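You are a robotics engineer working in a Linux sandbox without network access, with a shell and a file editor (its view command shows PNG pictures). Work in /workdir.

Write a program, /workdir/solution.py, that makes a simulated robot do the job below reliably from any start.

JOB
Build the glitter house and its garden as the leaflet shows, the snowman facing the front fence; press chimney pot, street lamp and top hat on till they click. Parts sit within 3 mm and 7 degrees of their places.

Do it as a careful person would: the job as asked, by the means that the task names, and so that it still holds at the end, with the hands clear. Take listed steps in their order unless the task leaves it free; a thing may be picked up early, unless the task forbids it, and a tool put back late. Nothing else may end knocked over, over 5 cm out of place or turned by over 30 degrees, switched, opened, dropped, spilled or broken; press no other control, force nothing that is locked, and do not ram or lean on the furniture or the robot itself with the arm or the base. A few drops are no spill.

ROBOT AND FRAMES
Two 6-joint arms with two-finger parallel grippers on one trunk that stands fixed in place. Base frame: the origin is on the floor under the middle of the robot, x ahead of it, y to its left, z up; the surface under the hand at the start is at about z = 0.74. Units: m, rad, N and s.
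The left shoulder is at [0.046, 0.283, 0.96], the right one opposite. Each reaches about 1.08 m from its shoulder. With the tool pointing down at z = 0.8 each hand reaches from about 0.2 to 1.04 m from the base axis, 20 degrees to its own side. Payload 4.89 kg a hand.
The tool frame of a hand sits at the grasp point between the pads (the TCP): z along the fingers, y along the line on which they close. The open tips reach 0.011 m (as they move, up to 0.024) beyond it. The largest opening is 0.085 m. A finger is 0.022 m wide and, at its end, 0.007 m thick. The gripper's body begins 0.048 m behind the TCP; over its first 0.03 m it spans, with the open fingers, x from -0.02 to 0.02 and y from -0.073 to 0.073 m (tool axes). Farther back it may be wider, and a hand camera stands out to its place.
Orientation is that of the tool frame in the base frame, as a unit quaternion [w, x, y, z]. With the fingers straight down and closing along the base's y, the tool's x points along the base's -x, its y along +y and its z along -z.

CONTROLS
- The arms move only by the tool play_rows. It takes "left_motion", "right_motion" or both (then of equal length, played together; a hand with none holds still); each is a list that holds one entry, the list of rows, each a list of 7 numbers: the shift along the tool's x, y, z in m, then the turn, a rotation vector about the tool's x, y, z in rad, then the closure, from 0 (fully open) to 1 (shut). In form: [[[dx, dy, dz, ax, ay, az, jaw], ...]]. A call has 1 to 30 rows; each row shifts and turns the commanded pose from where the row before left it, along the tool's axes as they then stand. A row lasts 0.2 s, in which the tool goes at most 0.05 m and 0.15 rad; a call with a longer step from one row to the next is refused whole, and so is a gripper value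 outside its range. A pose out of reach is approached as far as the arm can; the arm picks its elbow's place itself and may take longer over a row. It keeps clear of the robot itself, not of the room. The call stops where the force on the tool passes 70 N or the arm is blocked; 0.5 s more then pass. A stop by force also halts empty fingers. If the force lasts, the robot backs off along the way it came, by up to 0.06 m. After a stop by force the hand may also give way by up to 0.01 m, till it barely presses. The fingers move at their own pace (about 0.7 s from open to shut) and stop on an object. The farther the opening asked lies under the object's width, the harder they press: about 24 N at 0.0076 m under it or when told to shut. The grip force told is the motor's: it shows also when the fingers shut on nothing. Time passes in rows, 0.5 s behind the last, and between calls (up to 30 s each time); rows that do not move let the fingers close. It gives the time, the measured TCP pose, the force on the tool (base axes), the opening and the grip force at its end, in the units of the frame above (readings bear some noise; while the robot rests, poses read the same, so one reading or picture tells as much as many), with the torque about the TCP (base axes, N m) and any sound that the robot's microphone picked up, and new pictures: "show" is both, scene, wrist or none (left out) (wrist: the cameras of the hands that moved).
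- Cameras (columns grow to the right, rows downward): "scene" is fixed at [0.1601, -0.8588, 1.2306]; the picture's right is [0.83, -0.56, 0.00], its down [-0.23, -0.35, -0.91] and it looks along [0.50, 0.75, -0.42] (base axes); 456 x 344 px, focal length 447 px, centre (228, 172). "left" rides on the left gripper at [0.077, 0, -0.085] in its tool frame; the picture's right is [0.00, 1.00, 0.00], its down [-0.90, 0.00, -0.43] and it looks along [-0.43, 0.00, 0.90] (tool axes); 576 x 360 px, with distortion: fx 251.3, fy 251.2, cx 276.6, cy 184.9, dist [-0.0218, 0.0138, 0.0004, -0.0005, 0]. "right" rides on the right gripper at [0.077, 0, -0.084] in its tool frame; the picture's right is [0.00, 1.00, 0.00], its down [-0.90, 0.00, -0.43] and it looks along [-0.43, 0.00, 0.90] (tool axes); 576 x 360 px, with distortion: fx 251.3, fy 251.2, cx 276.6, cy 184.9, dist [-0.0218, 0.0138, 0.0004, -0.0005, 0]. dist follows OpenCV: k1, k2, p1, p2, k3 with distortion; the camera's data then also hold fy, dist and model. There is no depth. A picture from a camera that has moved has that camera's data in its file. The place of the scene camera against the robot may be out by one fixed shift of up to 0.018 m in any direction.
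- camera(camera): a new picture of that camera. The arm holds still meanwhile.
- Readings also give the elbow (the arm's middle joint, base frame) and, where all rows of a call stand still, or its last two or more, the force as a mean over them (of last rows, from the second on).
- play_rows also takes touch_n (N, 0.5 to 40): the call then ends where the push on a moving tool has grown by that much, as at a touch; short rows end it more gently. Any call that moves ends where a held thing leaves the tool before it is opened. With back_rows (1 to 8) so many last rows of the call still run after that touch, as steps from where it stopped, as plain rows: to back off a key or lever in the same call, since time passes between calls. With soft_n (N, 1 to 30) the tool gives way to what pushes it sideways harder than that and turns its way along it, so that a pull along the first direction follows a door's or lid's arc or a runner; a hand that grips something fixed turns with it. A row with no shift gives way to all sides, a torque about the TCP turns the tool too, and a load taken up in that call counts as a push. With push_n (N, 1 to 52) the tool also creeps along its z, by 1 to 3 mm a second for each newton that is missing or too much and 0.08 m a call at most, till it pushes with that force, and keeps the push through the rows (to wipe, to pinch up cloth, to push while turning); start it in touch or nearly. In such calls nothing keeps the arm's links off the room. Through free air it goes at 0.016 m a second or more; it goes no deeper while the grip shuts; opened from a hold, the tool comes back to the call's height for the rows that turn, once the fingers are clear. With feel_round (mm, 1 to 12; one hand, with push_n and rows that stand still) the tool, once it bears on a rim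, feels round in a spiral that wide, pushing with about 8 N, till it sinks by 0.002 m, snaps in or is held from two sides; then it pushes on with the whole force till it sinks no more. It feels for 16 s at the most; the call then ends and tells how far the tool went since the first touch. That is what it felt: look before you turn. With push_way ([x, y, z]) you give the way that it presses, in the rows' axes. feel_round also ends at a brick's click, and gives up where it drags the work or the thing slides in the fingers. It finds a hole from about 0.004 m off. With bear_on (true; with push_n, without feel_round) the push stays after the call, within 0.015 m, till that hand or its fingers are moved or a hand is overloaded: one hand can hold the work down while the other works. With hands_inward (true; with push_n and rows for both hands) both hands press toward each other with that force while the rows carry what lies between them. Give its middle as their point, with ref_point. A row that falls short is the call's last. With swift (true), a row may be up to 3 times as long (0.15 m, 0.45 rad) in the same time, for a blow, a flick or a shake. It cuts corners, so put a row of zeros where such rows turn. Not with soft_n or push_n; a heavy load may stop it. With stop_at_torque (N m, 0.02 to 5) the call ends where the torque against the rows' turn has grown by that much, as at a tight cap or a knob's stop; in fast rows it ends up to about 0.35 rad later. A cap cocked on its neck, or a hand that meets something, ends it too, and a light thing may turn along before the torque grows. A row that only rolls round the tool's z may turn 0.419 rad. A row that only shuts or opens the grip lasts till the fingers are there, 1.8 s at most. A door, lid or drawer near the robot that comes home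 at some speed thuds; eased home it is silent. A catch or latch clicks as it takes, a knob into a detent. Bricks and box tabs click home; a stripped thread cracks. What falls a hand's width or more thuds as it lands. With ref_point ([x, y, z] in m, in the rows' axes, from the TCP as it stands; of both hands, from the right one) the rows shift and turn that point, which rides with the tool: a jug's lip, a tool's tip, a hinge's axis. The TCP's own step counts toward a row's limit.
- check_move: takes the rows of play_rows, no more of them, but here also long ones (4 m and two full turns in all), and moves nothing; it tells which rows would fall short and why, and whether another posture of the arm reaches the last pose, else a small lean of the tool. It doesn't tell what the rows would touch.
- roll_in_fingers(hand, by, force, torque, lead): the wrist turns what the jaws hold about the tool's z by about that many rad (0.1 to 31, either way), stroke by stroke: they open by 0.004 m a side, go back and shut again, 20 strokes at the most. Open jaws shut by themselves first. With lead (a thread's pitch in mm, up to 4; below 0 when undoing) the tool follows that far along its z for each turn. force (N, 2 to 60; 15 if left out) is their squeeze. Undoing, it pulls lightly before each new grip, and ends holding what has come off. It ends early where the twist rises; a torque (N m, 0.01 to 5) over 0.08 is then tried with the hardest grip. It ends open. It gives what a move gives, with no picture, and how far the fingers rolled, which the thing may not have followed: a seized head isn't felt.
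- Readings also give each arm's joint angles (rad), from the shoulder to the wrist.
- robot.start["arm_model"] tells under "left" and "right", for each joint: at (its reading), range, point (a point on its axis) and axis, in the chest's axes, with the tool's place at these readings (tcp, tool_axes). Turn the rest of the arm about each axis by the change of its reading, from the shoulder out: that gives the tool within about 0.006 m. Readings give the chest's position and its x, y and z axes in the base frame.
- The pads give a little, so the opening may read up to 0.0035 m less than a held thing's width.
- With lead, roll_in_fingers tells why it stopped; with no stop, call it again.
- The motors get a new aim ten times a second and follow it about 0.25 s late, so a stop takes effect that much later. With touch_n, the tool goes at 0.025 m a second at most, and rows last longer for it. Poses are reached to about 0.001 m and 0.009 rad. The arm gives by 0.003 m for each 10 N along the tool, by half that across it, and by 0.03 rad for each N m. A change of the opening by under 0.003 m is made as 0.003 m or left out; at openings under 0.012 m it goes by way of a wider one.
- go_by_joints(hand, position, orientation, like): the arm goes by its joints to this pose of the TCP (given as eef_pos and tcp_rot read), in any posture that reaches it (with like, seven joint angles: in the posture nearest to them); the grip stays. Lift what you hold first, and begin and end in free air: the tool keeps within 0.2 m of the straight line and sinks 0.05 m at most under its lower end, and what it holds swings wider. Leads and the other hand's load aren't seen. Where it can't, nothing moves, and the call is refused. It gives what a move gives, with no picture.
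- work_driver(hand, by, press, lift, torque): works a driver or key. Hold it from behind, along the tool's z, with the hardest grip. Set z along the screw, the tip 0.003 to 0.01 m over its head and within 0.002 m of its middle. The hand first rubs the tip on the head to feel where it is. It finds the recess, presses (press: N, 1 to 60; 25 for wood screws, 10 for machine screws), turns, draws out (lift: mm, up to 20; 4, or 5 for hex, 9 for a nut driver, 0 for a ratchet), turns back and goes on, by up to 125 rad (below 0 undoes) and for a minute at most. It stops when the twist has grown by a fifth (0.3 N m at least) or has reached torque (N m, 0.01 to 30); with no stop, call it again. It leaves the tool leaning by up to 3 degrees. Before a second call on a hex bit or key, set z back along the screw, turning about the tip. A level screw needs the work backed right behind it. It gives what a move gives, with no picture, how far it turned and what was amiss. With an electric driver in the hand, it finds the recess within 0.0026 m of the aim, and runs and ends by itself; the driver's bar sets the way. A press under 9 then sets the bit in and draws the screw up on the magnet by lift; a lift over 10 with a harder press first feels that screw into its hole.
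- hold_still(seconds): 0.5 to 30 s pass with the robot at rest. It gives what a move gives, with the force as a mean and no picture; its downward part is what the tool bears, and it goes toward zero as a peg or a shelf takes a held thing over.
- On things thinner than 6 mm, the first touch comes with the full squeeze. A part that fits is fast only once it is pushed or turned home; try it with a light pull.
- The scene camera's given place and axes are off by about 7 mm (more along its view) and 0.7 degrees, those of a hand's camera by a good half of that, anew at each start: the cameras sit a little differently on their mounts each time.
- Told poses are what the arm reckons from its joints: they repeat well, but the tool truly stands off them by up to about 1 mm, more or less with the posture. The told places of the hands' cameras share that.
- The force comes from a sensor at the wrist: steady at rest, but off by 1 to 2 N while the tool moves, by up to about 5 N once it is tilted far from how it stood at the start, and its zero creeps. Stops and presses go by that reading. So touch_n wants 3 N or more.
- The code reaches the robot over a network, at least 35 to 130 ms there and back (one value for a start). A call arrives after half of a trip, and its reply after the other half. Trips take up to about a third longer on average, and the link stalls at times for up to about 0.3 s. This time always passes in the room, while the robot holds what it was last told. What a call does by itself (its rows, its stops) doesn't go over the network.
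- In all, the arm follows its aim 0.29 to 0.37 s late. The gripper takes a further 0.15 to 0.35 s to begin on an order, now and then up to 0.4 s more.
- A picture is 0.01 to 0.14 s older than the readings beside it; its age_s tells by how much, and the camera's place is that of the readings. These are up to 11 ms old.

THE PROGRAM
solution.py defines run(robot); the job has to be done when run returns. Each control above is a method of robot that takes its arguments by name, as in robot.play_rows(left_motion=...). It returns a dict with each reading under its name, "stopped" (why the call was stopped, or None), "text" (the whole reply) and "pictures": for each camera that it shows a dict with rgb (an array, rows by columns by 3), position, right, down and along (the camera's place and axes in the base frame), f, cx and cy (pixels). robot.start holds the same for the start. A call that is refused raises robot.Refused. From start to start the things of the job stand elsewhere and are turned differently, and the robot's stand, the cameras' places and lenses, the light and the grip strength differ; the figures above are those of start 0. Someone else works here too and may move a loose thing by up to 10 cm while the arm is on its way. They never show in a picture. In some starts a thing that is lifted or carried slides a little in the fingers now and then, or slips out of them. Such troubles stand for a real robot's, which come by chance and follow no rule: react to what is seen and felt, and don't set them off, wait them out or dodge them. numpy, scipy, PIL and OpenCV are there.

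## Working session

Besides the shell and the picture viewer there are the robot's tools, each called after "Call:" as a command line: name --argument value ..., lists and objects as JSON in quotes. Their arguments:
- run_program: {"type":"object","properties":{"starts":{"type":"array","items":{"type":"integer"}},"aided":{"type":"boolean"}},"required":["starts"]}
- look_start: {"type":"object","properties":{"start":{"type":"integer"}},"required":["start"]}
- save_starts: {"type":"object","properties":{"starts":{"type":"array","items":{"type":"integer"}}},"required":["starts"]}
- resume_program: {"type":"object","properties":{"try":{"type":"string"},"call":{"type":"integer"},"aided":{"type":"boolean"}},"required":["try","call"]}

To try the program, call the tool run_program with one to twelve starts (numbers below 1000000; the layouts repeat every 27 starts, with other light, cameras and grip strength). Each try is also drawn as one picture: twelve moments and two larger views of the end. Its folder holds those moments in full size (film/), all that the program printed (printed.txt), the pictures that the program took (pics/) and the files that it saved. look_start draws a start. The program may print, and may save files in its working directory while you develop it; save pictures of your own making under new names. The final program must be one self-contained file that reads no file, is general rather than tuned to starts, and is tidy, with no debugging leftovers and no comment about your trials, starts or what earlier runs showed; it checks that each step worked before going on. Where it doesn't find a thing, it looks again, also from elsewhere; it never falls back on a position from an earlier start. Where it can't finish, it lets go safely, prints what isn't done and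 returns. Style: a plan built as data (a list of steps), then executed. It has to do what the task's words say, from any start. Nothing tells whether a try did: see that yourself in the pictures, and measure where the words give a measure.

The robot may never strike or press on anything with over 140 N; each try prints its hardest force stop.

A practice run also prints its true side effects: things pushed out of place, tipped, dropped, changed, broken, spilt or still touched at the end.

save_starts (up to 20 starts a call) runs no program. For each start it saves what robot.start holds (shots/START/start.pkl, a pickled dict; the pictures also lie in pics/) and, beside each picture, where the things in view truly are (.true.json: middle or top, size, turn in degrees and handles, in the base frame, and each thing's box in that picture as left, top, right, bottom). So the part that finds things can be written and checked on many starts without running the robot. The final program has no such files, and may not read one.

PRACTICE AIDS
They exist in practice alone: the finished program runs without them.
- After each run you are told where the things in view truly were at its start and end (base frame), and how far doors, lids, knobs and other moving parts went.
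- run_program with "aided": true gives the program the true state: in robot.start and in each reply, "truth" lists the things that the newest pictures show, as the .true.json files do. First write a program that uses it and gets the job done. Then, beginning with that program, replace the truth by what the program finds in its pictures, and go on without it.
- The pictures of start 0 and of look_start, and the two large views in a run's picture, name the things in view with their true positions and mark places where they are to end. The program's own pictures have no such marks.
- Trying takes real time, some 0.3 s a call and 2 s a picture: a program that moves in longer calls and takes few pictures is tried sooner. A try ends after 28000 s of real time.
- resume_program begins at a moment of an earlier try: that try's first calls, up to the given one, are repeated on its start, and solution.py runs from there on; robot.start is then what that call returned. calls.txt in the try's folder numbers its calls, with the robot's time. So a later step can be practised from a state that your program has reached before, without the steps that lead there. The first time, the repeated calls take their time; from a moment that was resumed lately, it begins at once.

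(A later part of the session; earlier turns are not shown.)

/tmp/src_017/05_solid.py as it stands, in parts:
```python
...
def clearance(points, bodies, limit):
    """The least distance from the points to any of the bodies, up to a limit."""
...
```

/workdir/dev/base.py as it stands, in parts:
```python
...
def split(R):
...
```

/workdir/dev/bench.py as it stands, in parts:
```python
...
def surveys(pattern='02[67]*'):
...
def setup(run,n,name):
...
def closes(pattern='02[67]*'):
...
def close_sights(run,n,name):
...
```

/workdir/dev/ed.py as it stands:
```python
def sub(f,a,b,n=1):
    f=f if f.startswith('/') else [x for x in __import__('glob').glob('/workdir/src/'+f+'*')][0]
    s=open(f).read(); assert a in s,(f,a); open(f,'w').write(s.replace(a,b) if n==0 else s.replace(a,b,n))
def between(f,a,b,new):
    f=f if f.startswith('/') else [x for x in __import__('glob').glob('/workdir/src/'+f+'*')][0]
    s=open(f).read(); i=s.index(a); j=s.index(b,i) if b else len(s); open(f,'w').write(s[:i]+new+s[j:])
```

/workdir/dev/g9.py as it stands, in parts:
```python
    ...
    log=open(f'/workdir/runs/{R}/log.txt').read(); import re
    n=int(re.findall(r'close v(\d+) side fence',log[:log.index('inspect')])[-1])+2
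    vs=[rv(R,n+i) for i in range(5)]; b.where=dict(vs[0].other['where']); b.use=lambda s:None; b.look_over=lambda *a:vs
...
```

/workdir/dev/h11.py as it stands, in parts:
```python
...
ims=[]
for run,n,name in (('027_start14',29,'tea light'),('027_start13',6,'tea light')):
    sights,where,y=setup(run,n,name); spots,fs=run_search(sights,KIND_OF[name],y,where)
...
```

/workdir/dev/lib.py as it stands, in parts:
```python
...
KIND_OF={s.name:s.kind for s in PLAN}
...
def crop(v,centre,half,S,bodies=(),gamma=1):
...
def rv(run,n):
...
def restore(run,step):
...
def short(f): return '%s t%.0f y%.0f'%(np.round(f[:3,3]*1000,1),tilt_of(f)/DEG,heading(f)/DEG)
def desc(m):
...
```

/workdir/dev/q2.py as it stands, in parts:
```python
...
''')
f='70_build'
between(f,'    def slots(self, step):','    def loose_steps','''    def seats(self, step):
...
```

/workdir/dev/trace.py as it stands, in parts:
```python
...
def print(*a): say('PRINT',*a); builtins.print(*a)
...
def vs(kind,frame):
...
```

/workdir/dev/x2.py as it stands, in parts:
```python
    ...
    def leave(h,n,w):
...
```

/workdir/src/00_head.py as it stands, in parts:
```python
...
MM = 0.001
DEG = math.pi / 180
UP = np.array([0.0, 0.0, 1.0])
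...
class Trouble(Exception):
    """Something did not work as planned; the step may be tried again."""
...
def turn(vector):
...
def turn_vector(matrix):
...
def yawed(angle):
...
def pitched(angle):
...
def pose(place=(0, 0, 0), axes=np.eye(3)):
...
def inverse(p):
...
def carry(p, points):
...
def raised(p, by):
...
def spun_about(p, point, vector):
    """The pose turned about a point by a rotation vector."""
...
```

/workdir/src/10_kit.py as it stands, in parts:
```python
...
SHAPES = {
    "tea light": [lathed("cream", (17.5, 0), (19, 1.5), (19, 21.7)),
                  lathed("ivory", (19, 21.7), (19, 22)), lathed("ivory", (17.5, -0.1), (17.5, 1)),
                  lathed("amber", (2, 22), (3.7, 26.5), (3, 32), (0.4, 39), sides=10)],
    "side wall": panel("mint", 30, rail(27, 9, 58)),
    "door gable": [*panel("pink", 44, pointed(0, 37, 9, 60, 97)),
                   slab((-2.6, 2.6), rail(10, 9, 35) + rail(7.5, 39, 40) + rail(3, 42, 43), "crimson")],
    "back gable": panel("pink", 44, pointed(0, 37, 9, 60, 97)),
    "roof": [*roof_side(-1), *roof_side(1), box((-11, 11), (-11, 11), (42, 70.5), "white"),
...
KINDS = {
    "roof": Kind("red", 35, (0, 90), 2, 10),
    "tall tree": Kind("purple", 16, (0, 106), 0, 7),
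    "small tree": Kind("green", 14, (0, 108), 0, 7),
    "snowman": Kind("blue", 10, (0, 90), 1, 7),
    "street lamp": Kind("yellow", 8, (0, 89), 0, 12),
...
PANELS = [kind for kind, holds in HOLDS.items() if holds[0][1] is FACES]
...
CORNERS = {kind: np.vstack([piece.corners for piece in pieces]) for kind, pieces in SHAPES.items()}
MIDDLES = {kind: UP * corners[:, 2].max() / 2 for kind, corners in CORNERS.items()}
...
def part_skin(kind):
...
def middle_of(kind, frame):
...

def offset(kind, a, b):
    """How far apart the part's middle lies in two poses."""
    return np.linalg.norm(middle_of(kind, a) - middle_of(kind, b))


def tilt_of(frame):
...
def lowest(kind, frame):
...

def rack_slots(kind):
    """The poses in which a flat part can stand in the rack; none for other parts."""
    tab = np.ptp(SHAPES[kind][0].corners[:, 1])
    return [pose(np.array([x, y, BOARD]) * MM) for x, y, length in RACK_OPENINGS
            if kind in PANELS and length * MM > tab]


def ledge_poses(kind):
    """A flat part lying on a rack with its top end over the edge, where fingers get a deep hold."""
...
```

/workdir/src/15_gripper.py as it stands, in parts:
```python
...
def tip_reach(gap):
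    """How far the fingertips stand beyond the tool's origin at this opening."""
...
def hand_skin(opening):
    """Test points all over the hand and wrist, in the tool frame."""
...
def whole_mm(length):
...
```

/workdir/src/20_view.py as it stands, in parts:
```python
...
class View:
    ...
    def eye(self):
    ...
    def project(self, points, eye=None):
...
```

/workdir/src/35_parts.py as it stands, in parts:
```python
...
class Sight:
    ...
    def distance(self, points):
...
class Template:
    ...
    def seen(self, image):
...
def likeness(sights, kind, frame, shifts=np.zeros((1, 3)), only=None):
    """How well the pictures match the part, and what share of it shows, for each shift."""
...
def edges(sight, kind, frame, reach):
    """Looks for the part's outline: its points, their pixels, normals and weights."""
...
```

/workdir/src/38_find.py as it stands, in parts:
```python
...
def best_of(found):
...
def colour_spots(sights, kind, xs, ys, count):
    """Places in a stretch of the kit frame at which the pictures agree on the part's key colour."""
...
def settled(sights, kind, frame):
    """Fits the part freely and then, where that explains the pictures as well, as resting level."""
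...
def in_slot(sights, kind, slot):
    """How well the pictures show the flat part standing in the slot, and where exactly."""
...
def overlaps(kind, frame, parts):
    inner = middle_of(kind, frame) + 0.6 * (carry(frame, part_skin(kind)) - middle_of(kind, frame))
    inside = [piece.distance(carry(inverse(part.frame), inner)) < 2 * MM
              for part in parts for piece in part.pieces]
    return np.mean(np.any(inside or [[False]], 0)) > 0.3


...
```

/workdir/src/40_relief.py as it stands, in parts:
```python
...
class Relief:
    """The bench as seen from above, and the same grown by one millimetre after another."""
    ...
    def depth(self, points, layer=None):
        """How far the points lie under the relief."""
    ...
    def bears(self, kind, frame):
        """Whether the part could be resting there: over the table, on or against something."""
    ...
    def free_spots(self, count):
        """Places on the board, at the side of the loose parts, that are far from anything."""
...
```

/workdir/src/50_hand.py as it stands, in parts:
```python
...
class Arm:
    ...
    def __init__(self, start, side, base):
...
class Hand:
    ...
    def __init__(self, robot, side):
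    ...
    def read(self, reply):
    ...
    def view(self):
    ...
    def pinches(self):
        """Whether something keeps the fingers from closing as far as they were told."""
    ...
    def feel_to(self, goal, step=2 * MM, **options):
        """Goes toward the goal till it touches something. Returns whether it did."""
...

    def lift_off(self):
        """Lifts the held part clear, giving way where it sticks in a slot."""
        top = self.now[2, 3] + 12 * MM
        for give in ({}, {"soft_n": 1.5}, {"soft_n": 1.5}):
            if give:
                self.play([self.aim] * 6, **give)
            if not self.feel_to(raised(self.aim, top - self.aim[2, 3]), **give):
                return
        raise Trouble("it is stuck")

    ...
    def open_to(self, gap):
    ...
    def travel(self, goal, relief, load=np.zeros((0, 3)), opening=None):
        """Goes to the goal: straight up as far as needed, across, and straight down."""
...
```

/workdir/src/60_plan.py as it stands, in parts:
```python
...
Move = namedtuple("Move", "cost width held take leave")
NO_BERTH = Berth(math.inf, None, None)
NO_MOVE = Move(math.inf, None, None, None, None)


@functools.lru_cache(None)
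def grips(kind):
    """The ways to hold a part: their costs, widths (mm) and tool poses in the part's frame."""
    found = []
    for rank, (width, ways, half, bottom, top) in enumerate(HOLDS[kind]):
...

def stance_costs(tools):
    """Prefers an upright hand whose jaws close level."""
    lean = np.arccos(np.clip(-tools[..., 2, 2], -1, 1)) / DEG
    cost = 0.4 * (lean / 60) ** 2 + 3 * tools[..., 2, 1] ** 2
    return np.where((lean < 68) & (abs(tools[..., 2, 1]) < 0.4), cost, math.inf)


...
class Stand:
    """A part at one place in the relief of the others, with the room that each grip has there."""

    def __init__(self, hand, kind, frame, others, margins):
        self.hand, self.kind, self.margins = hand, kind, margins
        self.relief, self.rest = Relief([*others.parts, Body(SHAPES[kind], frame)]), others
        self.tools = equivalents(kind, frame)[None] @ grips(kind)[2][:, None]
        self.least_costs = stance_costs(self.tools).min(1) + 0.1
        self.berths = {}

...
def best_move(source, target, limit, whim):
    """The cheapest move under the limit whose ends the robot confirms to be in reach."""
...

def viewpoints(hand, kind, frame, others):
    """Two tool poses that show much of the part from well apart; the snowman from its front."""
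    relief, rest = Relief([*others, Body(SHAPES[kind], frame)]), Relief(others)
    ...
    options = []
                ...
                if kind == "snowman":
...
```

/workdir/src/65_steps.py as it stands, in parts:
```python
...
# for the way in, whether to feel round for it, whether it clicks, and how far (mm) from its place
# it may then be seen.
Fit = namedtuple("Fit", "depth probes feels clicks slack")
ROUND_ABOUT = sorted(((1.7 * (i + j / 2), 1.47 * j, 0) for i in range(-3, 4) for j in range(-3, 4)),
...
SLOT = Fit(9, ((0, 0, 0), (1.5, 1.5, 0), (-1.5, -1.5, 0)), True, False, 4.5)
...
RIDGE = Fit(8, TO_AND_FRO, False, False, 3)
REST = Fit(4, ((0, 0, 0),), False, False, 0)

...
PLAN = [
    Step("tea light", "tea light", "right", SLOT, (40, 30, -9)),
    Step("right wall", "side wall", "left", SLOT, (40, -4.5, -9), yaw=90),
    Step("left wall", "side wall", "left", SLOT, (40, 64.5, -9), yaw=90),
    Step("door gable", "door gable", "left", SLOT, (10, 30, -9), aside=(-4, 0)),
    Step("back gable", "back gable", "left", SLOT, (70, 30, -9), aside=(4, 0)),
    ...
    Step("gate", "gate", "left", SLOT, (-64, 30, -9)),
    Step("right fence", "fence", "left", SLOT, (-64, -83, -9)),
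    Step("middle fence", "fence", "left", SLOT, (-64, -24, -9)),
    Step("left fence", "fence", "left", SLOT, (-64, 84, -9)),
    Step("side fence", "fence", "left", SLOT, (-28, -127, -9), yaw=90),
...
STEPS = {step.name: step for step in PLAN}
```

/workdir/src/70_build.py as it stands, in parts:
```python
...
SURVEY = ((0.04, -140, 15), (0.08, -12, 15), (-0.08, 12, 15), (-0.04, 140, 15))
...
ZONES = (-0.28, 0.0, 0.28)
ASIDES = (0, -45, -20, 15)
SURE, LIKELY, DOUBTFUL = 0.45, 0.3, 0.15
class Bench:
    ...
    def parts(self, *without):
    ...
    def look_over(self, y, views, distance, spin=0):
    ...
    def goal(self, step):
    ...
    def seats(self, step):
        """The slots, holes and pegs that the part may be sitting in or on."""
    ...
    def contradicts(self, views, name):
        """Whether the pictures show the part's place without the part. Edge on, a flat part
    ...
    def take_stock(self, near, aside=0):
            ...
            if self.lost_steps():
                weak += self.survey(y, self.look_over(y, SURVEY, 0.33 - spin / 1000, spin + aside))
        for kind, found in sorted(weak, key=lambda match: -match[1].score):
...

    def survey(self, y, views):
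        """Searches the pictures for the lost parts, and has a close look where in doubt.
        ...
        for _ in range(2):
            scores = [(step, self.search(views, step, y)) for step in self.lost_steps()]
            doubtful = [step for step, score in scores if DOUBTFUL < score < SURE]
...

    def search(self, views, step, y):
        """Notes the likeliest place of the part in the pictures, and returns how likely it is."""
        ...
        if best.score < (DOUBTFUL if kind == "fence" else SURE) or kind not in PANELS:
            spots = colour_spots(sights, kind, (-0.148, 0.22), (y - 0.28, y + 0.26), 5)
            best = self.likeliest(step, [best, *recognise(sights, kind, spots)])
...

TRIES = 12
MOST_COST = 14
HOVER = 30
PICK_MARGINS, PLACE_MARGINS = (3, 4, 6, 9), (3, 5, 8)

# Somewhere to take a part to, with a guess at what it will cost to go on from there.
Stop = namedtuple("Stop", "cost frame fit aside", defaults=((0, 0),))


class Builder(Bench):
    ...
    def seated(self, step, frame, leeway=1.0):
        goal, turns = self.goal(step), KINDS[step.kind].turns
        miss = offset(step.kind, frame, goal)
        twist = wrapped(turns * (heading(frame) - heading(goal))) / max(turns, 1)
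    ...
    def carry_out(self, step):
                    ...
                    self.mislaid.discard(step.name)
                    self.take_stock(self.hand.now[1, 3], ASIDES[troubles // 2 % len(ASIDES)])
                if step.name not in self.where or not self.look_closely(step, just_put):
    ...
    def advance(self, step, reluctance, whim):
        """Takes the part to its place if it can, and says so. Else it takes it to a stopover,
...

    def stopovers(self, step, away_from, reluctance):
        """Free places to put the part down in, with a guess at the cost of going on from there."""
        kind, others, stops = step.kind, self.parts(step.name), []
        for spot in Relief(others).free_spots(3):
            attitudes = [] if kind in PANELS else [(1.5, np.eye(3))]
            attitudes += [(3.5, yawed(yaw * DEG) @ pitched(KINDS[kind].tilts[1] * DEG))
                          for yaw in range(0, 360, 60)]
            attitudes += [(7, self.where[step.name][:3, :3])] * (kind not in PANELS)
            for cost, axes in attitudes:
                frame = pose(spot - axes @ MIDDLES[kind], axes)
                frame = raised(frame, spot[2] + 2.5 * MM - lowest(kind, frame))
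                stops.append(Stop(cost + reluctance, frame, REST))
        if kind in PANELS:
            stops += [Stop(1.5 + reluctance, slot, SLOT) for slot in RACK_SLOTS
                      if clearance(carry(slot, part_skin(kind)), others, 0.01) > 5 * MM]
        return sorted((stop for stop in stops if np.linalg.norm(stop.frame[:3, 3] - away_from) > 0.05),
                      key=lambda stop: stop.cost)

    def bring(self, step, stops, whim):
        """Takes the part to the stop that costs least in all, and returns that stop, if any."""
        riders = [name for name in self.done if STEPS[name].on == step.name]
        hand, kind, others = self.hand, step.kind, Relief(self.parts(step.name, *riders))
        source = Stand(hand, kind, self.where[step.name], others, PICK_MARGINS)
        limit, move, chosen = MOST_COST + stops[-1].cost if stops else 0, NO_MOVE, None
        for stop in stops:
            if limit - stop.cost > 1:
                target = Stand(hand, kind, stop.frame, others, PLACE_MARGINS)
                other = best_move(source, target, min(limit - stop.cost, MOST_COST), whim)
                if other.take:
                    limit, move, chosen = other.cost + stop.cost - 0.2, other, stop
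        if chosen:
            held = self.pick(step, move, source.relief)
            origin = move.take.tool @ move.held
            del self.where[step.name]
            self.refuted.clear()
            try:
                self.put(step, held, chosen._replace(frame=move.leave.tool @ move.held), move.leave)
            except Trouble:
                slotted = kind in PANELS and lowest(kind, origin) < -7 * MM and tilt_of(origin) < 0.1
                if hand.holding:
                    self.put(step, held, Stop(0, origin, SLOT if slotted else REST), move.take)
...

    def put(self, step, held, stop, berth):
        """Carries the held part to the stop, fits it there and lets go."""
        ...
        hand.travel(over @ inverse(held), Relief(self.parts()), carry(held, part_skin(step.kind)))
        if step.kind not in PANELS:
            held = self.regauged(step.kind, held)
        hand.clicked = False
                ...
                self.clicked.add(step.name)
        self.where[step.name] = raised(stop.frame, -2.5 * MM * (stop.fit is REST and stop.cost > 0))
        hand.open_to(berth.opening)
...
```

```bash
cd /workdir/dev && sed -i 's/offset(kind, /displacement(kind, /; s/offset(step.kind, /displacement(step.kind, /' ../src/10_kit.py ../src/70_build.py && cat > q3.py <<'E'
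from ed import *
f='70_build'
sub('38_find','for part in parts for piece in part.pieces]','for part in parts for piece in part.pieces if piece.colour != "wood"]')
between(f,'    def stopovers(self','    def put(self','''    def stopovers(self, step, away_from, reluctance):
        """Free places to put the part down in, with a guess at the cost of going on from there."""
        kind, others = step.kind, self.parts(step.name)
        if kind in PANELS:
            stops = [Stop(1.5, slot, SLOT) for slot in rack_slots(kind)]
            stops += [Stop(3.5, frame, REST) for frame in ledge_poses(kind)]
        else:
            attitudes = [(1.5, np.eye(3)), (7, self.where[step.name][:3, :3])]
            attitudes += [(3.5, yawed(yaw * DEG) @ pitched(KINDS[kind].tilts[1] * DEG))
                          for yaw in range(0, 360, 60)]
            stops = [Stop(cost, laid(kind, spot, axes), REST)
                     for spot in Relief(others).free_spots(3) for cost, axes in attitudes]
        return sorted((stop._replace(cost=stop.cost + reluctance) for stop in stops
                       if clearance(carry(stop.frame, part_skin(kind)), others, 0.01) > 5 * MM
                       and np.linalg.norm(middle_of(kind, stop.frame) - away_from) > 0.05),
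                      key=lambda stop: stop.cost)

    def bring(self, step, stops, whim):
        """Takes the part to the stop that costs least in all, and returns that stop, if any."""
        riders = [name for name in self.done if STEPS[name].on == step.name]
        others = Relief(self.parts(step.name, *riders))
        source = Stand(self.hand, step.kind, self.where[step.name], others, PICK_MARGINS)
        stop, move = best_route(source, stops, whim)
        if stop:
            held = self.pick(step, move, source.relief)
            origin = move.take.tool @ move.held
            del self.where[step.name]
            self.refuted.clear()
            try:
                there = raised(move.leave.tool @ move.held, -stop.fit.spare * MM)
                self.put(step, held, stop._replace(frame=there), move.leave)
            except Trouble:
                if self.hand.holding:
                    slotted = any(displacement(step.kind, seat, origin) < 5 * MM
                                  for seat in rack_slots(step.kind))
                    self.put(step, held, Stop(0, origin, SLOT if slotted else REST), move.take)
                raise
        return stop

    def pick(self, step, move, relief):
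        """Grips the part. Returns its pose in the tool frame."""
        hand, take, frame = self.hand, move.take.tool, self.where[step.name]
        top = carry(frame, CORNERS[step.kind])[:, 2].max()
        rise = top + 15 * MM - carry(take, hand_skin(whole_mm(move.take.opening)))[:, 2].min()
        hand.travel(raised(take, rise), relief, opening=move.take.opening)
        if self.contradicts([hand.view()], step.name):
            raise Trouble("it has been moved")
        if hand.feel_to(take, 4 * MM) and hand.now[2, 3] > take[2, 3] + 3 * MM:
            raise Trouble("the fingers met something on their way down")
        if by_edges(step.kind, move.held) and abs(frame[2, 0]) > 0.9:
            hand.reach_down(move.width)
        hand.open_to(move.width - KINDS[step.kind].squeeze * MM)
        miss, width = inverse(hand.now) @ take, hand.gap
        try:
            if not hand.pinches() or abs(width - move.width) > 3 * MM:
                raise Trouble(f"the fingers closed to {whole_mm(width)} mm")
            hand.holding = True
            hand.lift_off()
        except Trouble:
            hand.open_to(move.take.opening)
            raise
        return pose(miss[:3, 3] * [1, 0, 1], turn(turn_vector(miss[:3, :3]) * [0, 1, 0])) @ move.held

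''')
sub(f,'''        if step.kind not in PANELS:
            held = self.regauged''','''        if step.kind not in PANELS or by_edges(step.kind, held):
            held = self.regauged''')
sub(f,'raised(stop.frame, -2.5 * MM * (stop.fit is REST and stop.cost > 0))','stop.frame')
sub(f,'''MOST_COST = 14
HOVER = 30
PICK_MARGINS, PLACE_MARGINS = (3, 4, 6, 9), (3, 5, 8)

# Somewhere to take a part to, with a guess at what it will cost to go on from there.
Stop = namedtuple("Stop", "cost frame fit aside", defaults=((0, 0),))
''','''HOVER = 30
''')
sub(f,'TRIES = 12','TRIES = 14')
sub(f,'ASIDES = (0, -45, -20, 15)','ASIDES = (0, 0, -45, -20, 15)')
sub(f,'ASIDES[troubles // 2 % len(ASIDES)]','ASIDES[troubles % len(ASIDES)]')
sub('60_plan','''NO_MOVE = Move(math.inf, None, None, None, None)
''','''NO_MOVE = Move(math.inf, None, None, None, None)
MOST_COST, DEAD_END = 14, 9
PICK_MARGINS, PLACE_MARGINS = (3, 4, 6, 9), (3, 5, 8)

# Somewhere to take a part to, with a guess at what it will cost to go on from there.
Stop = namedtuple("Stop", "cost frame fit aside", defaults=((0, 0),))
''')
sub('60_plan','''def stance_costs(tools):''','''def by_edges(kind, held):
    """Whether a part at this pose in the tool frame is a flat one that is held by its edges."""
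    return kind in PANELS and abs(held[1, 1]) > 0.5


def stance_costs(tools):''')
sub('60_plan','''def viewpoints(''','''def best_route(source, stops, whim):
    """The stop that costs least in all, and the move to it. Where a flat part would be laid down,
    the move that takes it on from there is worked out too."""
    def stand(frame, margins):
        return Stand(source.hand, source.kind, frame, source.rest, margins)

    ends = [(stop.cost, stand(stop.frame, PLACE_MARGINS)) for stop in stops
            if source.kind in PANELS and stop.fit is SLOT]
    limit, best = math.inf, (None, NO_MOVE)
    for stop in stops:
        if limit - stop.cost > 1:
            target = stand(raised(stop.frame, stop.fit.spare * MM), PLACE_MARGINS)
            move, extra = best_move(source, target, min(limit - stop.cost, MOST_COST), whim), 0
            if move.take and ends and stop.fit is REST:
                rest, extra = stand(stop.frame, PICK_MARGINS), DEAD_END
                for cost, end in ends:
                    head = (cost > 0) * 1.5 - 2.5
                    extra = min(extra, head + best_move(rest, end, extra - head, 0).cost)
            if move.cost + stop.cost + max(extra, 0) < limit:
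                limit, best = move.cost + stop.cost + max(extra, 0) - 0.2, (stop, move)
    return best


def viewpoints(''')
sub('65_steps','''# it may then be seen.
Fit = namedtuple("Fit", "depth probes feels clicks slack")''','''# it may then be seen. A part that is only laid down may be let go with some height (mm) to spare.
Fit = namedtuple("Fit", "depth probes feels clicks slack spare", defaults=(0,))''')
sub('65_steps','REST = Fit(4, ((0, 0, 0),), False, False, 0)','REST = Fit(4, ((0, 0, 0),), False, False, 0, 2.5)')
sub('10_kit','''def rack_slots(kind):''','''def laid(kind, spot, axes):
    """The pose in which the part rests on a spot with these axes."""
    frame = pose(spot - axes @ MIDDLES[kind], axes)
    return raised(frame, spot[2] - lowest(kind, frame))


def rack_slots(kind):''')
sub('50_hand','''    def lift_off(self):''','''    def reach_down(self, width):
        """Sinks till the fingertips will just clear the floor once they have closed to the width."""
        start = self.aim
        growth = (tip_reach(width) - tip_reach(self.gap)) * -start[2, 2] + 0.5 * MM
        if self.feel_to(raised(start, -growth - 3.5 * MM), MM):
            self.move(raised(self.aim, growth))
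        else:
            self.move(raised(start, -1.5 * MM))

    def lift_off(self):''')
E
./py q3.py && cat > q4.py <<'E'
from lib import *
b,s=restore('027_start13','side fence')
for st in PLAN: b.where[st.name]=b.goal(st)
print([st.name for st in PLAN if overlaps(st.kind,b.where[st.name],b.parts(st.name))],[st.name for st in PLAN if not Relief(b.parts(st.name)).bears(st.kind,b.where[st.name])])
rng=np.random.default_rng(int(sys.argv[1]))
for name in ('right wall','left wall','door gable','back gable','gate','right fence','middle fence','left fence','side fence'):
  for k in range(2):
    b,s=restore('027_start13',name)
    def pick(step,move,relief): b.last=move; return move.held
    def put(step,held,stop,*a): b.where[step.name]=stop.frame; b.moved=step.name
    b.look_closely=lambda st:1
    b.pick,b.put=pick,put
    R=Relief(b.parts(name))
    while True:
        p=np.array([rng.uniform(-0.12,0.09),rng.uniform(-0.3,0.4),0]); f=laid(s.kind,p,yawed(rng.uniform(0,6.3))@pitched(math.pi/2))
        h=R.depth(carry(f,part_skin(s.kind))*[1,1,0]); 
        if h.max()<0.001 and (h>h.max()-0.001).mean()>0.7: break
    b.where[name]=raised(f,h.max()); o='%s %s'%(name,short(b.where[name])); t1=time.time(); n=0
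    try:
        while True:
            d=b.advance(s,1.5*n,0); o+=' '+desc(b.last)+('' if b.moved==s.name else b.moved)+'%s'%np.round(b.where[b.moved][:2,3]*1000)+'t%d'%round(tilt_of(b.where[b.moved])/DEG); n+=1
            if d or n>4: break
    except Trouble as e: o+=' '+str(e)
    print(re.sub(r' +',' ',o.replace('. ',' ')) if (re:=__import__('re')) else 0,'%.0fs'%(time.time()-t1),flush=True)
E
nproc; ./py q4.py 1
```

```text
2
[] []
right wall [81.3 -4.4 2.5] t90 y-162 2.3(0.5/l0/o8>0.2/l0/o16)[ 40 385.]t90 1.2(0.4/l50/o18>0.3/l39/o16)[40 -5.]t0 7s
right wall [-90 42.7 2.5] t90 y-6 4.0(0.7/l50/o8>0.3/l39/o16)[40 -5.]t0 2s
left wall [ -90.4 -182.6 -10.5] t90 y-10 0.9(0.3/l0/o12>0.2/l0/o16)[ 40 385.]t90 1.2(0.4/l50/o18>0.3/l39/o16)[40 64.]t0 4s
left wall [-83.6 62.9 -10.5] t90 y166 4.0(0.7/l50/o8>0.3/l39/o16)[40 64.]t0 2s
door gable [-22 -77.3 2.6] t90 y-57 4.6(1.2/l40/o6>1.3/l50/o6)[10 30.]t0 3s
door gable [108.7 305.4 -1.4] t90 y170 0.4(0.1/l9/o18>0.1/l9/o16)side fence[ 5 202.]t0 4.6(1.1/l30/o6>1.5/l59/o6)[10 30.]t0 3s
back gable [ 41.1 237.4 -1.5] t90 y102 4.3(0.7/l40/o8>0.5/l50/o10)[ 5 202.]t0 0.3(0.1/l0/o18>0.2/l0/o16)[70 30.]t0 6s
back gable [-64.1 34.8 2.5] t90 y71 4.5(1.4/l60/o6>0.4/l29/o10)[ 5 202.]t0 0.3(0.1/l0/o18>0.2/l0/o16)[70 30.]t0 4s
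gate [ 43 -226 -10.5] t90 y136 4.2(0.7/l40/o12>0.5/l50/o16)[-64 30.]t0 2s
gate [ 6.3 310.6 -1.5] t90 y-98 4.2(0.7/l39/o8>0.4/l50/o16)[-64 30.]t0 1s
right fence [-37.1 -71.8 2.5] t90 y-152 4.0(0.5/l40/o12>0.4/l50/o16)[-64 -83.]t0 2s
right fence [ -8.3 231.1 -1.5] t90 y106 4.0(0.5/l40/o12>0.4/l50/o16)[-64 -83.]t0 1s
middle fence [ 59.6 -193.7 -10.5] t90 y-95 0.7(0.2/l0/o12>0.1/l0/o16)[-62 250.]t90 1.5(0.5/l50/o12>0.3/l39/o16)[ 5 202.]t0 0.6(0.2/l19/o18>0.2/l19/o16)[-64 -24.]t0 5s
middle fence [ 30.4 188.3 -1.5] t90 y-172 0.7(0.1/l0/o18>0.1/l0/o16)[-62 250.]t90 1.5(0.5/l50/o12>0.3/l39/o16)[ 5 202.]t0 0.6(0.2/l19/o18>0.2/l19/o16)[-64 -24.]t0 5s
left fence [-59 50.6 2.5] t90 y6 there is no room to take it 3s
left fence [-12 361.4 -1.5] t90 y103 0.7(0.2/l0/o18>0.1/l0/o16)[-62 250.]t90 1.5(0.5/l50/o12>0.3/l39/o16)[ 5 202.]t0 0.4(0.1/l0/o18>0.2/l0/o16)[-64 84.]t0 4s
side fence [ 76.5 -306.4 -10.5] t90 y110 4.0(0.5/l40/o12>0.4/l50/o16)[ -28 -127.]t0 1s
side fence [ 20.2 278.4 -1.5] t90 y-132 4.0(0.5/l40/o12>0.4/l50/o16)[ -28 -127.]t0 1s
```

```bash
cd /workdir/runs && grep -h "PRINT" 028_*/log.txt | sed 's/.*PRINT [a-z ]*: //; s/[0-9]\+/N/g' | cut -c1-60 | sort | uniq -c | sort -rn | head -20; grep -B3 "no room" 028_*/log.txt | grep "close v" | cut -c1-140 | head -20; grep -h FAILED 028_*/log.txt | cut -c1-60
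```

```text
     71 it is not where it was last seen
     53 the part left the left hand
     38 the part left the right hand
     22 there is no room to take it
     12 the fingers closed to N mm
      8 it found no way in
      4 the fingers met something on their way down
      3 slid
      3 [N N N] PRINT Not done: side fence
      2 [N N N] PRINT Not done: middle fence
      1 the right hand was stopped: stopped in row N (right hand): t
      1 the left hand was stopped: stopped in row N (left hand): the
      1 it has been moved
      1 [N N N] PRINT The house and its garden are built.
      1 [N N N] PRINT Not done: snowman, top hat
      1 [N N N] PRINT Not done: left tree, middle fence
      1 [N N N] PRINT Not done: door gable, roof, chimney pot, gate
      1 [N N N] PRINT Not done: chimney pot
028_start10/log.txt-[1117 3201 4795] close v316 side fence NONE
028_start10/log.txt-[1131 3266 4878] close v322 side fence 1.04 [139.9 370.   -0.5] t121 y-0 err [-1.5 -0.4 -0. ] tilt 121.4/121.0 yaw -0.2
028_start10/log.txt-[1138 3285 4898] close v325 side fence 1.07 [140.  370.   -0.7] t121 y0 err [-1.4 -0.5 -0.2] tilt 121.4/121.0 yaw -0.1
028_start10/log.txt-[1150 3338 4978] close v330 side fence 0.60 [-64.9  83.2  -9.2] t0 y180 err [-1.6  0.2 -0.4] tilt 0.0/0.0 yaw -0.3
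028_start10/log.txt-[1155 3348 4990] close v332 side fence 0.59 [-64.6  83.1  -9.2] t0 y180 err [-1.4  0.2 -0.4] tilt 0.0/0.0 yaw -0.2
028_start10/log.txt-[1162 3368 5020] close v335 side fence 0.61 [-64.5  83.4  -9.1] t0 y180 err [-1.3  0.4 -0.3] tilt 0.0/0.0 yaw -0.4
028_start10/log.txt-[1169 3391 5047] close v338 side fence 0.61 [-64.5  83.4  -9.2] t0 y180 err [-1.2  0.4 -0.4] tilt 0.0/0.0 yaw -0.2
028_start10/log.txt-[1237 3794 5715] close v367 side fence NONE
028_start10/log.txt-[1244 3829 5762] close v369 side fence 0.47 [142.  381.8  -3.2] t117 y-2 err [-0.1 11.7 -1.4] tilt 116.8/121.0 yaw -2.4
028_start17/log.txt-[1016 2275 3025] close v224 middle fence 1.10 [-113.  -294.6   -5.1] t90 y89 err [ 2.8 -0.4  0.8] tilt 90.0/90.0 yaw -89
028_start17/log.txt-[1078 2601 3737] close v252 middle fence 0.49 [-113.  -283.3   -5.2] t89 y-88 err [ 2.7 11.   0.8] tilt 89.5/90.0 yaw -8
028_start17/log.txt-[1083 2611 3747] close v254 middle fence 0.49 [-113.  -283.1   -5.3] t89 y-87 err [ 2.8 11.2  0.8] tilt 89.3/90.0 yaw -8
028_start17/log.txt-[1090 2633 3772] close v257 middle fence 0.49 [-113.  -283.    -5.2] t90 y-88 err [ 2.7 11.3  0.8] tilt 89.6/90.0 yaw -8
028_start17/log.txt-[1101 2679 3851] close v262 middle fence 1.10 [-113.1 -294.9   -5.1] t90 y-91 err [ 2.7 -0.6  0.8] tilt 90.0/90.0 yaw -8
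028_start17/log.txt-[1108 2698 3873] close v265 middle fence 1.13 [-112.9 -294.9   -5.1] t90 y-91 err [ 2.9 -0.6  0.8] tilt 90.0/90.0 yaw -8
028_start17/log.txt-[1115 2722 3902] close v268 middle fence 1.12 [-112.9 -294.9   -5.1] t90 y-90 err [ 2.9 -0.6  0.8] tilt 90.0/90.0 yaw -8
028_start20/log.txt-[1178 2973 4286] close v291 middle fence 0.59 [-63.5 -82.6  -9.2] t0 y0 err [-1.1 -0.3  0.1] tilt 0.0/0.0 yaw 0.2
028_start20/log.txt-[1183 2990 4300] close v293 middle fence 0.60 [-63.5 -82.4  -9.7] t0 y0 err [-1.1 -0.  -0.4] tilt 0.0/0.0 yaw 0.4
028_start20/log.txt-[1190 3014 4329] close v296 middle fence 0.62 [-63.3 -82.3  -9.5] t0 y0 err [-0.9  0.  -0.2] tilt 0.0/0.0 yaw 0.3
028_start21/log.txt-[1513 5164 7733] close v471 side fence 0.48 [-63.  -82.4  -9. ] t0 y0 err [0.2 1.4 0.3] tilt 0.0/0.0 yaw 0.2
[1259 3867 5805] FAILED side fence the side fence would not 
[1115 2722 3911] FAILED middle fence the middle fence would 
[1333 3409 4951] FAILED middle fence the middle fence would 
[1713 6123 9140] FAILED side fence the side fence would not 
[1674 5358 7914] FAILED side fence the side fence would not 
[955 2332 2950] FAILED left tree the left tree would not go 
[1587 3649 4788] FAILED middle fence the middle fence would 
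[1203 2952 4423] FAILED snowman the snowman would not go int
[785 1984 2200] FAILED chimney pot the chimney pot would not
[1041 2971 4088] FAILED door gable the door gable would not 
[1714 4500 5788] FAILED gate the gate would not go into its 
```

```bash
cd /workdir/dev && cat > q5.py <<'E'
from lib import *
ims=[]
for n in (224,225):
    v=rv('028_start17',n); f=rv('028_start17',226).other['where'].get('middle fence'); print(f is not None and f.round(2))
    ims.append(crop(v,np.array([-0.113,-0.28,-0.005]),90,2,[(SHAPES['fence'],f)] if f is not None and n==225 else []))
print([t for t in v.other['truth'] if 'fence' in t['name']][:1])
cv2.imwrite('/workdir/v/a.png',np.hstack(ims))
E
./py q5.py; ./py show.py 028_start17 "middle fence" 26 0 | cut -c1-120
```

```text
False
False
[{'name': 'picket fence', 'centre': [0.548, -0.123, 0.773], 'size': [0.056, 0.005, 0.039], 'yaw': -90.0, 'tilt': 0, 'foot_top_z': [0.753, 0.792]}]
844 close v199 0.43 [5.8 380.6 -13. ] t0 y0 err [1.1 0.2 0.1] tilt 0.0/0.0 yaw 0.1
846 move 0.6 take 0.2 lean 20 open 23 leave 0.2 lean 20 open 21 to [-64. -24. -9.] t0 y-0
853 picked gap 4.8 f 35
857 SLIP [-38.7 118. 110.4] t175 y-156 
858 MOVEFAIL [18.2 119.9 -6.3] 50.45969782272553 [-0.8 1.4 0. ] [-64. -42.5 120. ] t160 y-90
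858 PRINT the part left the left hand
866 search v203 1.13 [-34.9 144.9 -10.4] t64 y-91
871 close v206 1.03 [-34.8 144.4 -10.5] t62 y-90 err [2.3 -0.4 -0.6] tilt 62.0/62.0 yaw -12.1
873 move 6.2 take 1.1 lean 7 open 62 leave 0.3 lean 30 open 72 to [-111.6 -424.7 -8. ] t90 y163
879 picked gap 56.1 f 22
885 touch [-0.7 -0.1 -3.1] [-0.5 0. 0.4]
893 close v210 1.06 [-110.2 -425.1 -10.5] t90 y-30 err [2.2 0. 1.4] tilt 90.0/90.0 yaw -89.8
895 move 4.0 take 0.5 lean 40 open 68 leave 0.4 lean 50 open 72 to [-65. 202. -13.] t0 y0
903 picked gap 56.1 f 23
909 touch [-0.2 -0.3 11.6] [-1. 0.7 -0.9]
910 push 8 [-0.4 -0.3 11.3] [-3. 2.8 9.3]
911 push 10 feel_round [1.3 0.7 9.6] [-2.8 -3.7 6.3]
916 touch [1.7 1.5 9.8] [-0.7 1.1 -1.3]
917 push 8 [1.7 1.5 9.6] [-2.6 2. 8.5]
918 push 10 feel_round [1.6 -0.3 7.9] [0.2 4.1 4.6]
923 touch [-1.6 -0.8 7.7] [-0.9 0. -0.3]
924 push 8 [-1.6 -0.9 7.5] [-0.7 0.5 8.8]
925 push 10 feel_round [-4.5 -8.1 6.4] [0.3 -4.8 5.3]
940 close v216 1.04 [-70.3 195.6 9.3] t120 y-0 err [1.8 0.4 0.5] tilt 120.2/120.0 yaw 2.8
948 move 0.9 take 0.2 lean 20 open 68 leave 0.2 lean 10 open 72 to [-121.3 -294. -8. ] t90 y0
954 picked gap 56.1 f 22 
(69 lines)
```

View /workdir/v/a.png

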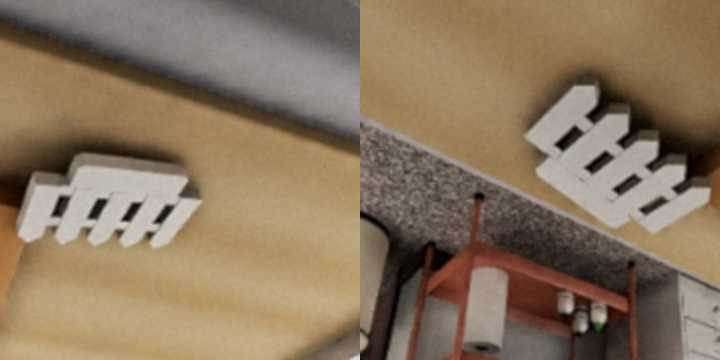

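```bash
cd /workdir/dev && cat > q6.py <<'E'
from ed import *
f='70_build'
sub('60_plan','''def by_edges(kind, held):''','''def felt_depth(kind, frame):
    """How much deeper than by sight alone the fingers get beside the part by feeling for the floor.
    Only a flat part that lies on its face needs that."""
    return 2 * MM if kind in PANELS and abs(frame[2, 0]) > 0.8 else 0


def by_edges(kind, held):''')
sub('60_plan','''    def __init__(self, hand, kind, frame, others, margins):
''','''    def __init__(self, hand, kind, frame, others, margins):
        frame = raised(frame, felt_depth(kind, frame) * (margins is PICK_MARGINS))
''')
sub(f,'''        if by_edges(step.kind, move.held) and abs(frame[2, 0]) > 0.9:
            hand.reach_down(move.width)
''','''        if depth := felt_depth(step.kind, frame):
            hand.reach_down(move.width)
            take = raised(take, -depth)
''')
sub('50_hand','self.move(raised(start, -1.5 * MM))','self.move(raised(start, -3 * MM))')
sub(f,'Stop(3.5, frame, REST) for frame in ledge','Stop(3, frame, REST) for frame in ledge')
sub('60_plan','head = (cost > 0) * 1.5 - 2.5','head = (cost > 0) * 1.5 - 2')
E
./py q6.py; ./py q4.py 2 | cut -c1-210 & cat > q7.py <<'E'
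from bench import *
import collections
C=[c for c in closes('02[678]*') if KIND_OF[c[2]]=='side wall']; print(len(C)); R=[]
for run,n,name,f,sc in C:
    ss=close_sights(run,n,name); r=settled(ss,'side wall',f)
    centre = UP * SHAPES["side wall"][1].corners[:, 2].mean()
    rv_=best_of(settled(ss,'side wall',r.frame@spun_about(pose(),centre,[a*DEG,0,0])) for a in (90,180,270))
    R.append(rv_.score/r.score)
    if R[-1]>0.985: print(run,n,name,'%.2f %.2f'%(r.score,rv_.score),short(r.frame),short(rv_.frame))
print(np.percentile(R,[0,10,50,90,100]))
E
./py q7.py; wait
```

```text
140
028_start23 45 right wall 0.54 0.53 [ 40.5 -14.3   1.8] t53 y74 [16.8 15.6 17.5] t90 y74
028_start23 49 right wall 0.54 0.54 [ 39.1 -14.7   1.9] t53 y-106 [15.7 15.4 17.5] t90 y-106
028_start23 69 right wall 0.59 0.73 [ 36.8 -22.1  -4.2] t53 y74 [51.6 29.7 36. ] t127 y74
028_start23 72 right wall 0.63 0.73 [39.  -6.1 -9.5] t0 y91 [39.  -6.  57.5] t179 y91
[0.734 0.791 0.826 0.863 1.249]
[] []
right wall [-76.8 -64.5 2.5] t90 y-66 2.1(0.4/l30/o12>0.6/l59/o16)[40 -5.]t0 4s
right wall [ 1.1 70.1 2.5] t90 y54 0.7(0.1/l0/o18>0.2/l0/o16)[ 40 385.]t90 1.2(0.3/l40/o18>0.4/l50/o16)[40 -5.]t0 5s
left wall [-17.7 352.4 -1.5] t90 y-80 0.8(0.2/l0/o12>0.2/l0/o16)[ 40 385.]t90 1.2(0.3/l40/o18>0.4/l50/o16)[40 64.]t0 4s
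left wall [-30.6 137.2 2.5] t90 y-49 2.1(0.4/l40/o18>0.4/l50/o16)[40 64.]t0 2s
door gable [-58.8 18.5 2.6] t90 y78 4.0(0.9/l60/o8>1.1/l29/o6)[10 30.]t0 3s
door gable [ 73.2 135.1 2.6] t90 y-137 there is no room to take it 2s
back gable [-32.5 -74.7 2.5] t90 y-32 2.3(0.5/l40/o11>0.5/l50/o10)[ 5 202.]t0 0.3(0.1/l0/o18>0.2/l0/o16)[70 30.]t0 4s
back gable [-46.4 220.4 -1.5] t90 y23 2.3(0.6/l50/o11>0.4/l39/o10)[ 5 202.]t0 0.3(0.1/l0/o18>0.2/l0/o16)[70 30.]t0 2s
gate [ 63.2 328.9 -1.5] t90 y-73 2.2(0.6/l30/o8>0.5/l59/o16)[-64 30.]t0 2s
gate [-16.7 396.4 -1.5] t90 y-142 4.6(4.0/l0/o6>0.1/l0/o16)[-57 202.]t90 1.5(0.4/l30/o12>0.5/l59/o16)[-64 30.]t0 5s
right fence [ 68.8 -256.5 -10.5] t90 y-41 0.8(0.2/l9/o18>0.2/l9/o16)[-30 183.]t90 1.3(0.3/l29/o12>0.5/l59/o16)[-64 -83.]t0 6s
right fence [ -9.3 181.5 -1.5] t90 y70 2.1(0.4/l40/o18>0.4/l50/o16)[-64 -83.]t0 1s
middle fence [-110.3 351.8 -10.5] t90 y-118 2.7(1.3/l50/o6>0.3/l39/o16)[ 5 202.]t0 0.6(0.2/l19/o18>0.2/l19/o16)[-64 -24.]t0 4s
middle fence [ 32.9 -214.1 -10.5] t90 y-11 0.7(0.2/l0/o18>0.1/l0/o16)[-62 250.]t90 1.4(0.6/l50/o12>0.3/l39/o16)[ 5 202.]t0 0.6(0.2/l19/o18>0.2/l19/o16)[-64 -24.]t0 13s
left fence [-60.8 178.1 -1.5] t90 y31 2.1(0.3/l40/o18>0.4/l50/o16)[ 5 202.]t0 0.4(0.1/l0/o18>0.2/l0/o16)[-64 84.]t0 2s
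left fence [ 24.5 304.7 -1.5] t90 y87 3.1(1.2/l30/o6>0.7/l59/o10)[ 5 380.]t0 0.4(0.1/l0/o18>0.2/l0/o16)[-64 84.]t0 13s
side fence [ 99 -190.2 -10.5] t90 y-173 2.1(0.5/l40/o12>0.4/l50/o16)[ -28 -127.]t0 1s
side fence [ 20.1 305.1 -1.5] t90 y40 2.1(0.3/l39/o18>0.4/l50/o16)[ -28 -127.]t0 1s
```

```bash
cd /workdir/dev && cat > q8.py <<'E'
from bench import *
def offline(run,n,name,y,k=4):
    b,s=restore(run,name); vs=[rv(run,n+i) for i in range(k)]
    b.where=dict(vs[0].other['where']); b.done=vs[0].other['done']; b.where.pop(name,None)
    t=time.time(); sc=b.search(vs,s,y); print(run,n,name,'%.2f'%sc,short(b.where[name]) if name in b.where else None,'%.0fs'%(time.time()-t),flush=True)
if __name__=='__main__':
    for a in (('028_start21',248,'side fence',0.28),('028_start22',233,'side fence',0.28),('028_start10',214,'side fence',0.28)): offline(*a)
    L=open('/workdir/runs/028_start26/log.txt').read()
    for n in re.findall(r'search v(\d+) chimney pot',L.split('== STEP chimney')[1])[:3]: offline('028_start26',int(n),'chimney pot',0)
E
./py q8.py & cat > q9.py <<'E'
from bench import *
S=pickle.load(open('/tmp/surveys.pkl','rb')); S=[s for s in S if KIND_OF[s[2]] not in PANELS][::2]; print(len(S)); bad=0
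for run,n,name,f,sc in S:
    sights,where,y=setup(run,n,name); kind=KIND_OF[name]
    a=colour_spots(sights,kind,(-0.148,0.22),(y-0.28,y+0.26),5); a0=colour_spots(sights,kind,(-0.148,0.16),(y-0.28,y+0.26),5)
    if len(a)!=len(a0) or any(p[0]>0.16 for p in a): print(run,n,name,len(a0),[np.round(p*1000) for p in a if p[0]>0.16])
E
./py q9.py; wait
```

```text
63
026_start11 6 chimney pot 4 []
026_start12 6 tea light 5 [array([ 212., -292.,   20.])]
026_start16 6 back tree 3 [array([ 220., -202.,   54.])]
026_start2 6 back tree 3 [array([ 220., -205.,   54.])]
026_start4 6 tea light 3 [array([ 212., -298.,   20.]), array([ 163., -429.,  -16.])]
026_start9 6 back tree 2 [array([ 220., -202.,   54.])]
027_start1 6 back tree 3 []
027_start10 6 tall tree 2 []
027_start10 6 tea light 5 [array([ 217., -289.,   20.]), array([ 176., -298.,   47.])]
027_start13 6 left tree 3 [array([ 220., -204.,   54.])]
027_start14 6 back tree 2 [array([ 220., -203.,   54.])]
027_start14 6 chimney pot 2 []
027_start15 6 tea light 5 [array([ 217., -294.,   20.]), array([ 176., -294.,   47.])]
027_start17 6 back tree 2 [array([ 220., -202.,   54.])]
027_start19 6 tea light 5 [array([ 212., -290.,   20.]), array([ 176., -294.,   47.])]
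027_start5 6 chimney pot 1 []
027_start6 6 back tree 3 [array([ 220., -203.,   54.])]
028_start21 248 side fence 0.45 [ -7.1 261.6  34.7] t180 y-146 38s
028_start22 233 side fence 0.73 [ 18.9 351.5  34.3] t179 y-156 31s
028_start10 214 side fence 0.63 [140.9 357.3  -0.7] t120 y-5 37s
028_start26 86 chimney pot 0.00 None 4s
028_start26 89 chimney pot 0.00 None 4s
028_start26 93 chimney pot 0.07 None 3s
```

```bash
cd /workdir/dev && cat > q10.py <<'E'
from ed import *
f='70_build'
sub(f,'''                weak += self.survey(y, self.look_over(y, SURVEY, 0.33 - spin / 1000, spin + aside))''','''                views = self.look_over(y, SURVEY, 0.33 - spin / 1000, spin + aside)
                weak += self.survey(views, ((-0.148, 0.27 if aside else 0.16), (y - 0.28, y + 0.26)))''')
sub(f,'def survey(self, y, views):','def survey(self, views, stretch):')
sub(f,'self.search(views, step, y))','self.search(views, step, stretch))')
sub(f,'def search(self, views, step, y):','def search(self, views, step, stretch):')
sub(f,'colour_spots(sights, kind, (-0.148, 0.22), (y - 0.28, y + 0.26), 5)','colour_spots(sights, kind, *stretch, 5)')
sub('/workdir/dev/q8.py','b.search(vs,s,y)','b.search(vs,s,((-0.148,0.16),(y-0.28,y+0.26)))')
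E
./py q10.py; cat > q11.py <<'E'
from lib import *
ims=[]
for n in (93,94,95,96):
    v=rv('028_start26',n); f=v.other['where']['roof']; g=pose(carry(f,[0,0,0.07]))
    ims.append(crop(v,g[:3,3],45,2,[(SHAPES['chimney pot'],g)] if n==96 else []))
    print([(t['centre'],t['tilt']) for t in v.other['truth'] if 'pot' in t['name']],carry(inverse(v.other['base']),g[:3,3]))
cv2.imwrite('/workdir/v/a.png',np.hstack(ims))
E
./py q11.py
```

```text
[([0.602, -0.01, 0.883], 0)] [ 0.602 -0.01   0.873]
[([0.602, -0.01, 0.883], 0)] [ 0.602 -0.01   0.873]
[([0.602, -0.01, 0.883], 0)] [ 0.602 -0.01   0.873]
[([0.602, -0.01, 0.883], 0)] [ 0.602 -0.01   0.873]
```

View /workdir/v/a.png

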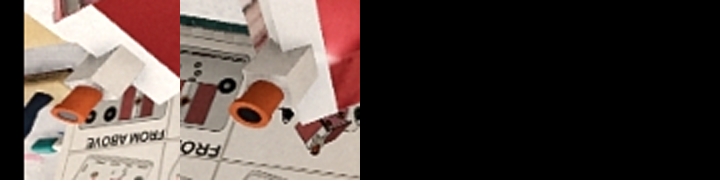

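```bash
cd /workdir/dev && cat > q12.py <<'E'
from lib import *
run,name='028_start26','chimney pot'
for n in (86,89,93):
    b,s=restore(run,name); vs=[rv(run,n+i) for i in range(4)]
    b.where=dict(vs[0].other['where']); b.done=vs[0].other['done']; b.where.pop(name,None)
    ss=b.sights(vs); g=b.goal(s); print('roof' in b.done,len(b.seats(s)),short(g),[np.round(v.project(g[:3,3])) for v in vs],[round(float(x.distance(g[:3,3])),3) for x in ss])
    for dz in (0,2): print(likeness(ss,s.kind,raised(g,dz*MM)),in_slot(ss,s.kind,raised(g,dz*MM)).score)
E
./py q12.py
```

```text
False 0 [ 40.7  30.4 111. ] t0 y0 [array([219., 219.]), array([339., 219.]), array([211., 163.]), array([340., 173.])] [0.284, 0.284, 0.233, 0.206]
(array([0.568]), array([1.])) 0.45208290875080615
(array([0.644]), array([1.])) 0.6115750596020746
False 0 [ 40.7  30.4 111. ] t0 y0 [array([340., 173.]), array([212., 207.]), array([322., 256.]), array([176., 143.])] [0.206, 0.234, 0.285, 0.189]
(array([0.566]), array([0.75])) 0.4063893745721363
(array([0.669]), array([0.75])) 0.6401366347946206
False 0 [ 40.7  30.4 111. ] t0 y0 [array([ 33., 247.]), array([104., 185.]), array([ 538., -100.]), array([-273., -362.])] [0.317, 0.25, 0.128, 0.103]
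(array([0.528]), array([1.])) 0.47366391820598586
(array([0.607]), array([1.])) 0.5668436639201584
```

```bash
cd /workdir/dev && grep -n "STEP chimney" -A32 ../runs/028_start26/log.txt | cut -c1-130 | sed 's/^[0-9]*[-:]//' | head -34
```

```text
[318 721 967] == STEP chimney pot
[325 739 983] close v82 chimney pot 0.64 [-108.7 -300.3  -12.7] t0 y80 err [ 0.5 -0.5  0.2] tilt 0.0/0.0
[327 739 986] move 0.6 take 0.1 lean 0 open 33 leave 0.2 lean 0 open 31 to [ 40.7  30.4 111. ] t0 y0
[335 756 998] picked gap 14.7 f 32
[340 766 1010] SLIP chimney pot [ 40.8  30.4 177.4] t180 y180 
[341 767 1011]   MOVEFAIL [ 0.6  0.  -0.3] 0.2855669407510467 [-0.8  0.8  0.9] [ 40.8  30.4 177.4] t180 y180
[341 767 1011] PRINT chimney pot: the part left the right hand
[341 767 1011] == STEP roof
[349 780 1027] search v86 chimney pot 0.00 None
[358 805 1049] search v89 chimney pot 0.00 None
[365 824 1066] search v93 chimney pot 0.07 None
[374 849 1091] search v96 chimney pot 0.05 None
[379 865 1105] close v100 roof 0.76 [40.9 29.  41.2] t2 y-0 err [ 0.7 -0.2 -0. ] tilt 1.9/0.0 yaw -0.2
[387 882 1122] search v103 chimney pot 0.00 None
[396 907 1145] search v106 chimney pot 0.00 None
[403 925 1161] search v110 chimney pot 0.03 None
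[412 950 1183] search v113 chimney pot 0.10 None
[412 950 1183] PRINT chimney pot: it is not where it was last seen
[412 950 1183] == STEP roof
[419 973 1203] close v118 roof 0.78 [40.9 28.7 41.1] t2 y-0 err [ 0.8 -0.4 -0.1] tilt 2.0/0.0 yaw -0.5
[430 1002 1232] search v121 chimney pot 0.00 None
[436 1018 1248] search v125 chimney pot 0.01 None
[440 1033 1262] search v128 chimney pot 0.00 None
[446 1048 1278] search v130 chimney pot 0.06 None
[446 1048 1278] PRINT chimney pot: it is not where it was last seen
[446 1048 1278] == STEP roof
[453 1068 1298] close v134 roof 0.71 [40.8 30.2 40.6] t0 y0 err [ 0.4 -0.1 -0.6] tilt 0.4/0.0 yaw -0.0
[464 1098 1329] search v137 chimney pot 0.00 None
[470 1114 1345] search v141 chimney pot 0.00 None
[477 1132 1363] search v144 chimney pot 0.13 None
[481 1145 1375] search v147 chimney pot 0.01 None
[481 1145 1375] PRINT chimney pot: it is not where it was last seen
[481 1145 1375] == STEP roof
```

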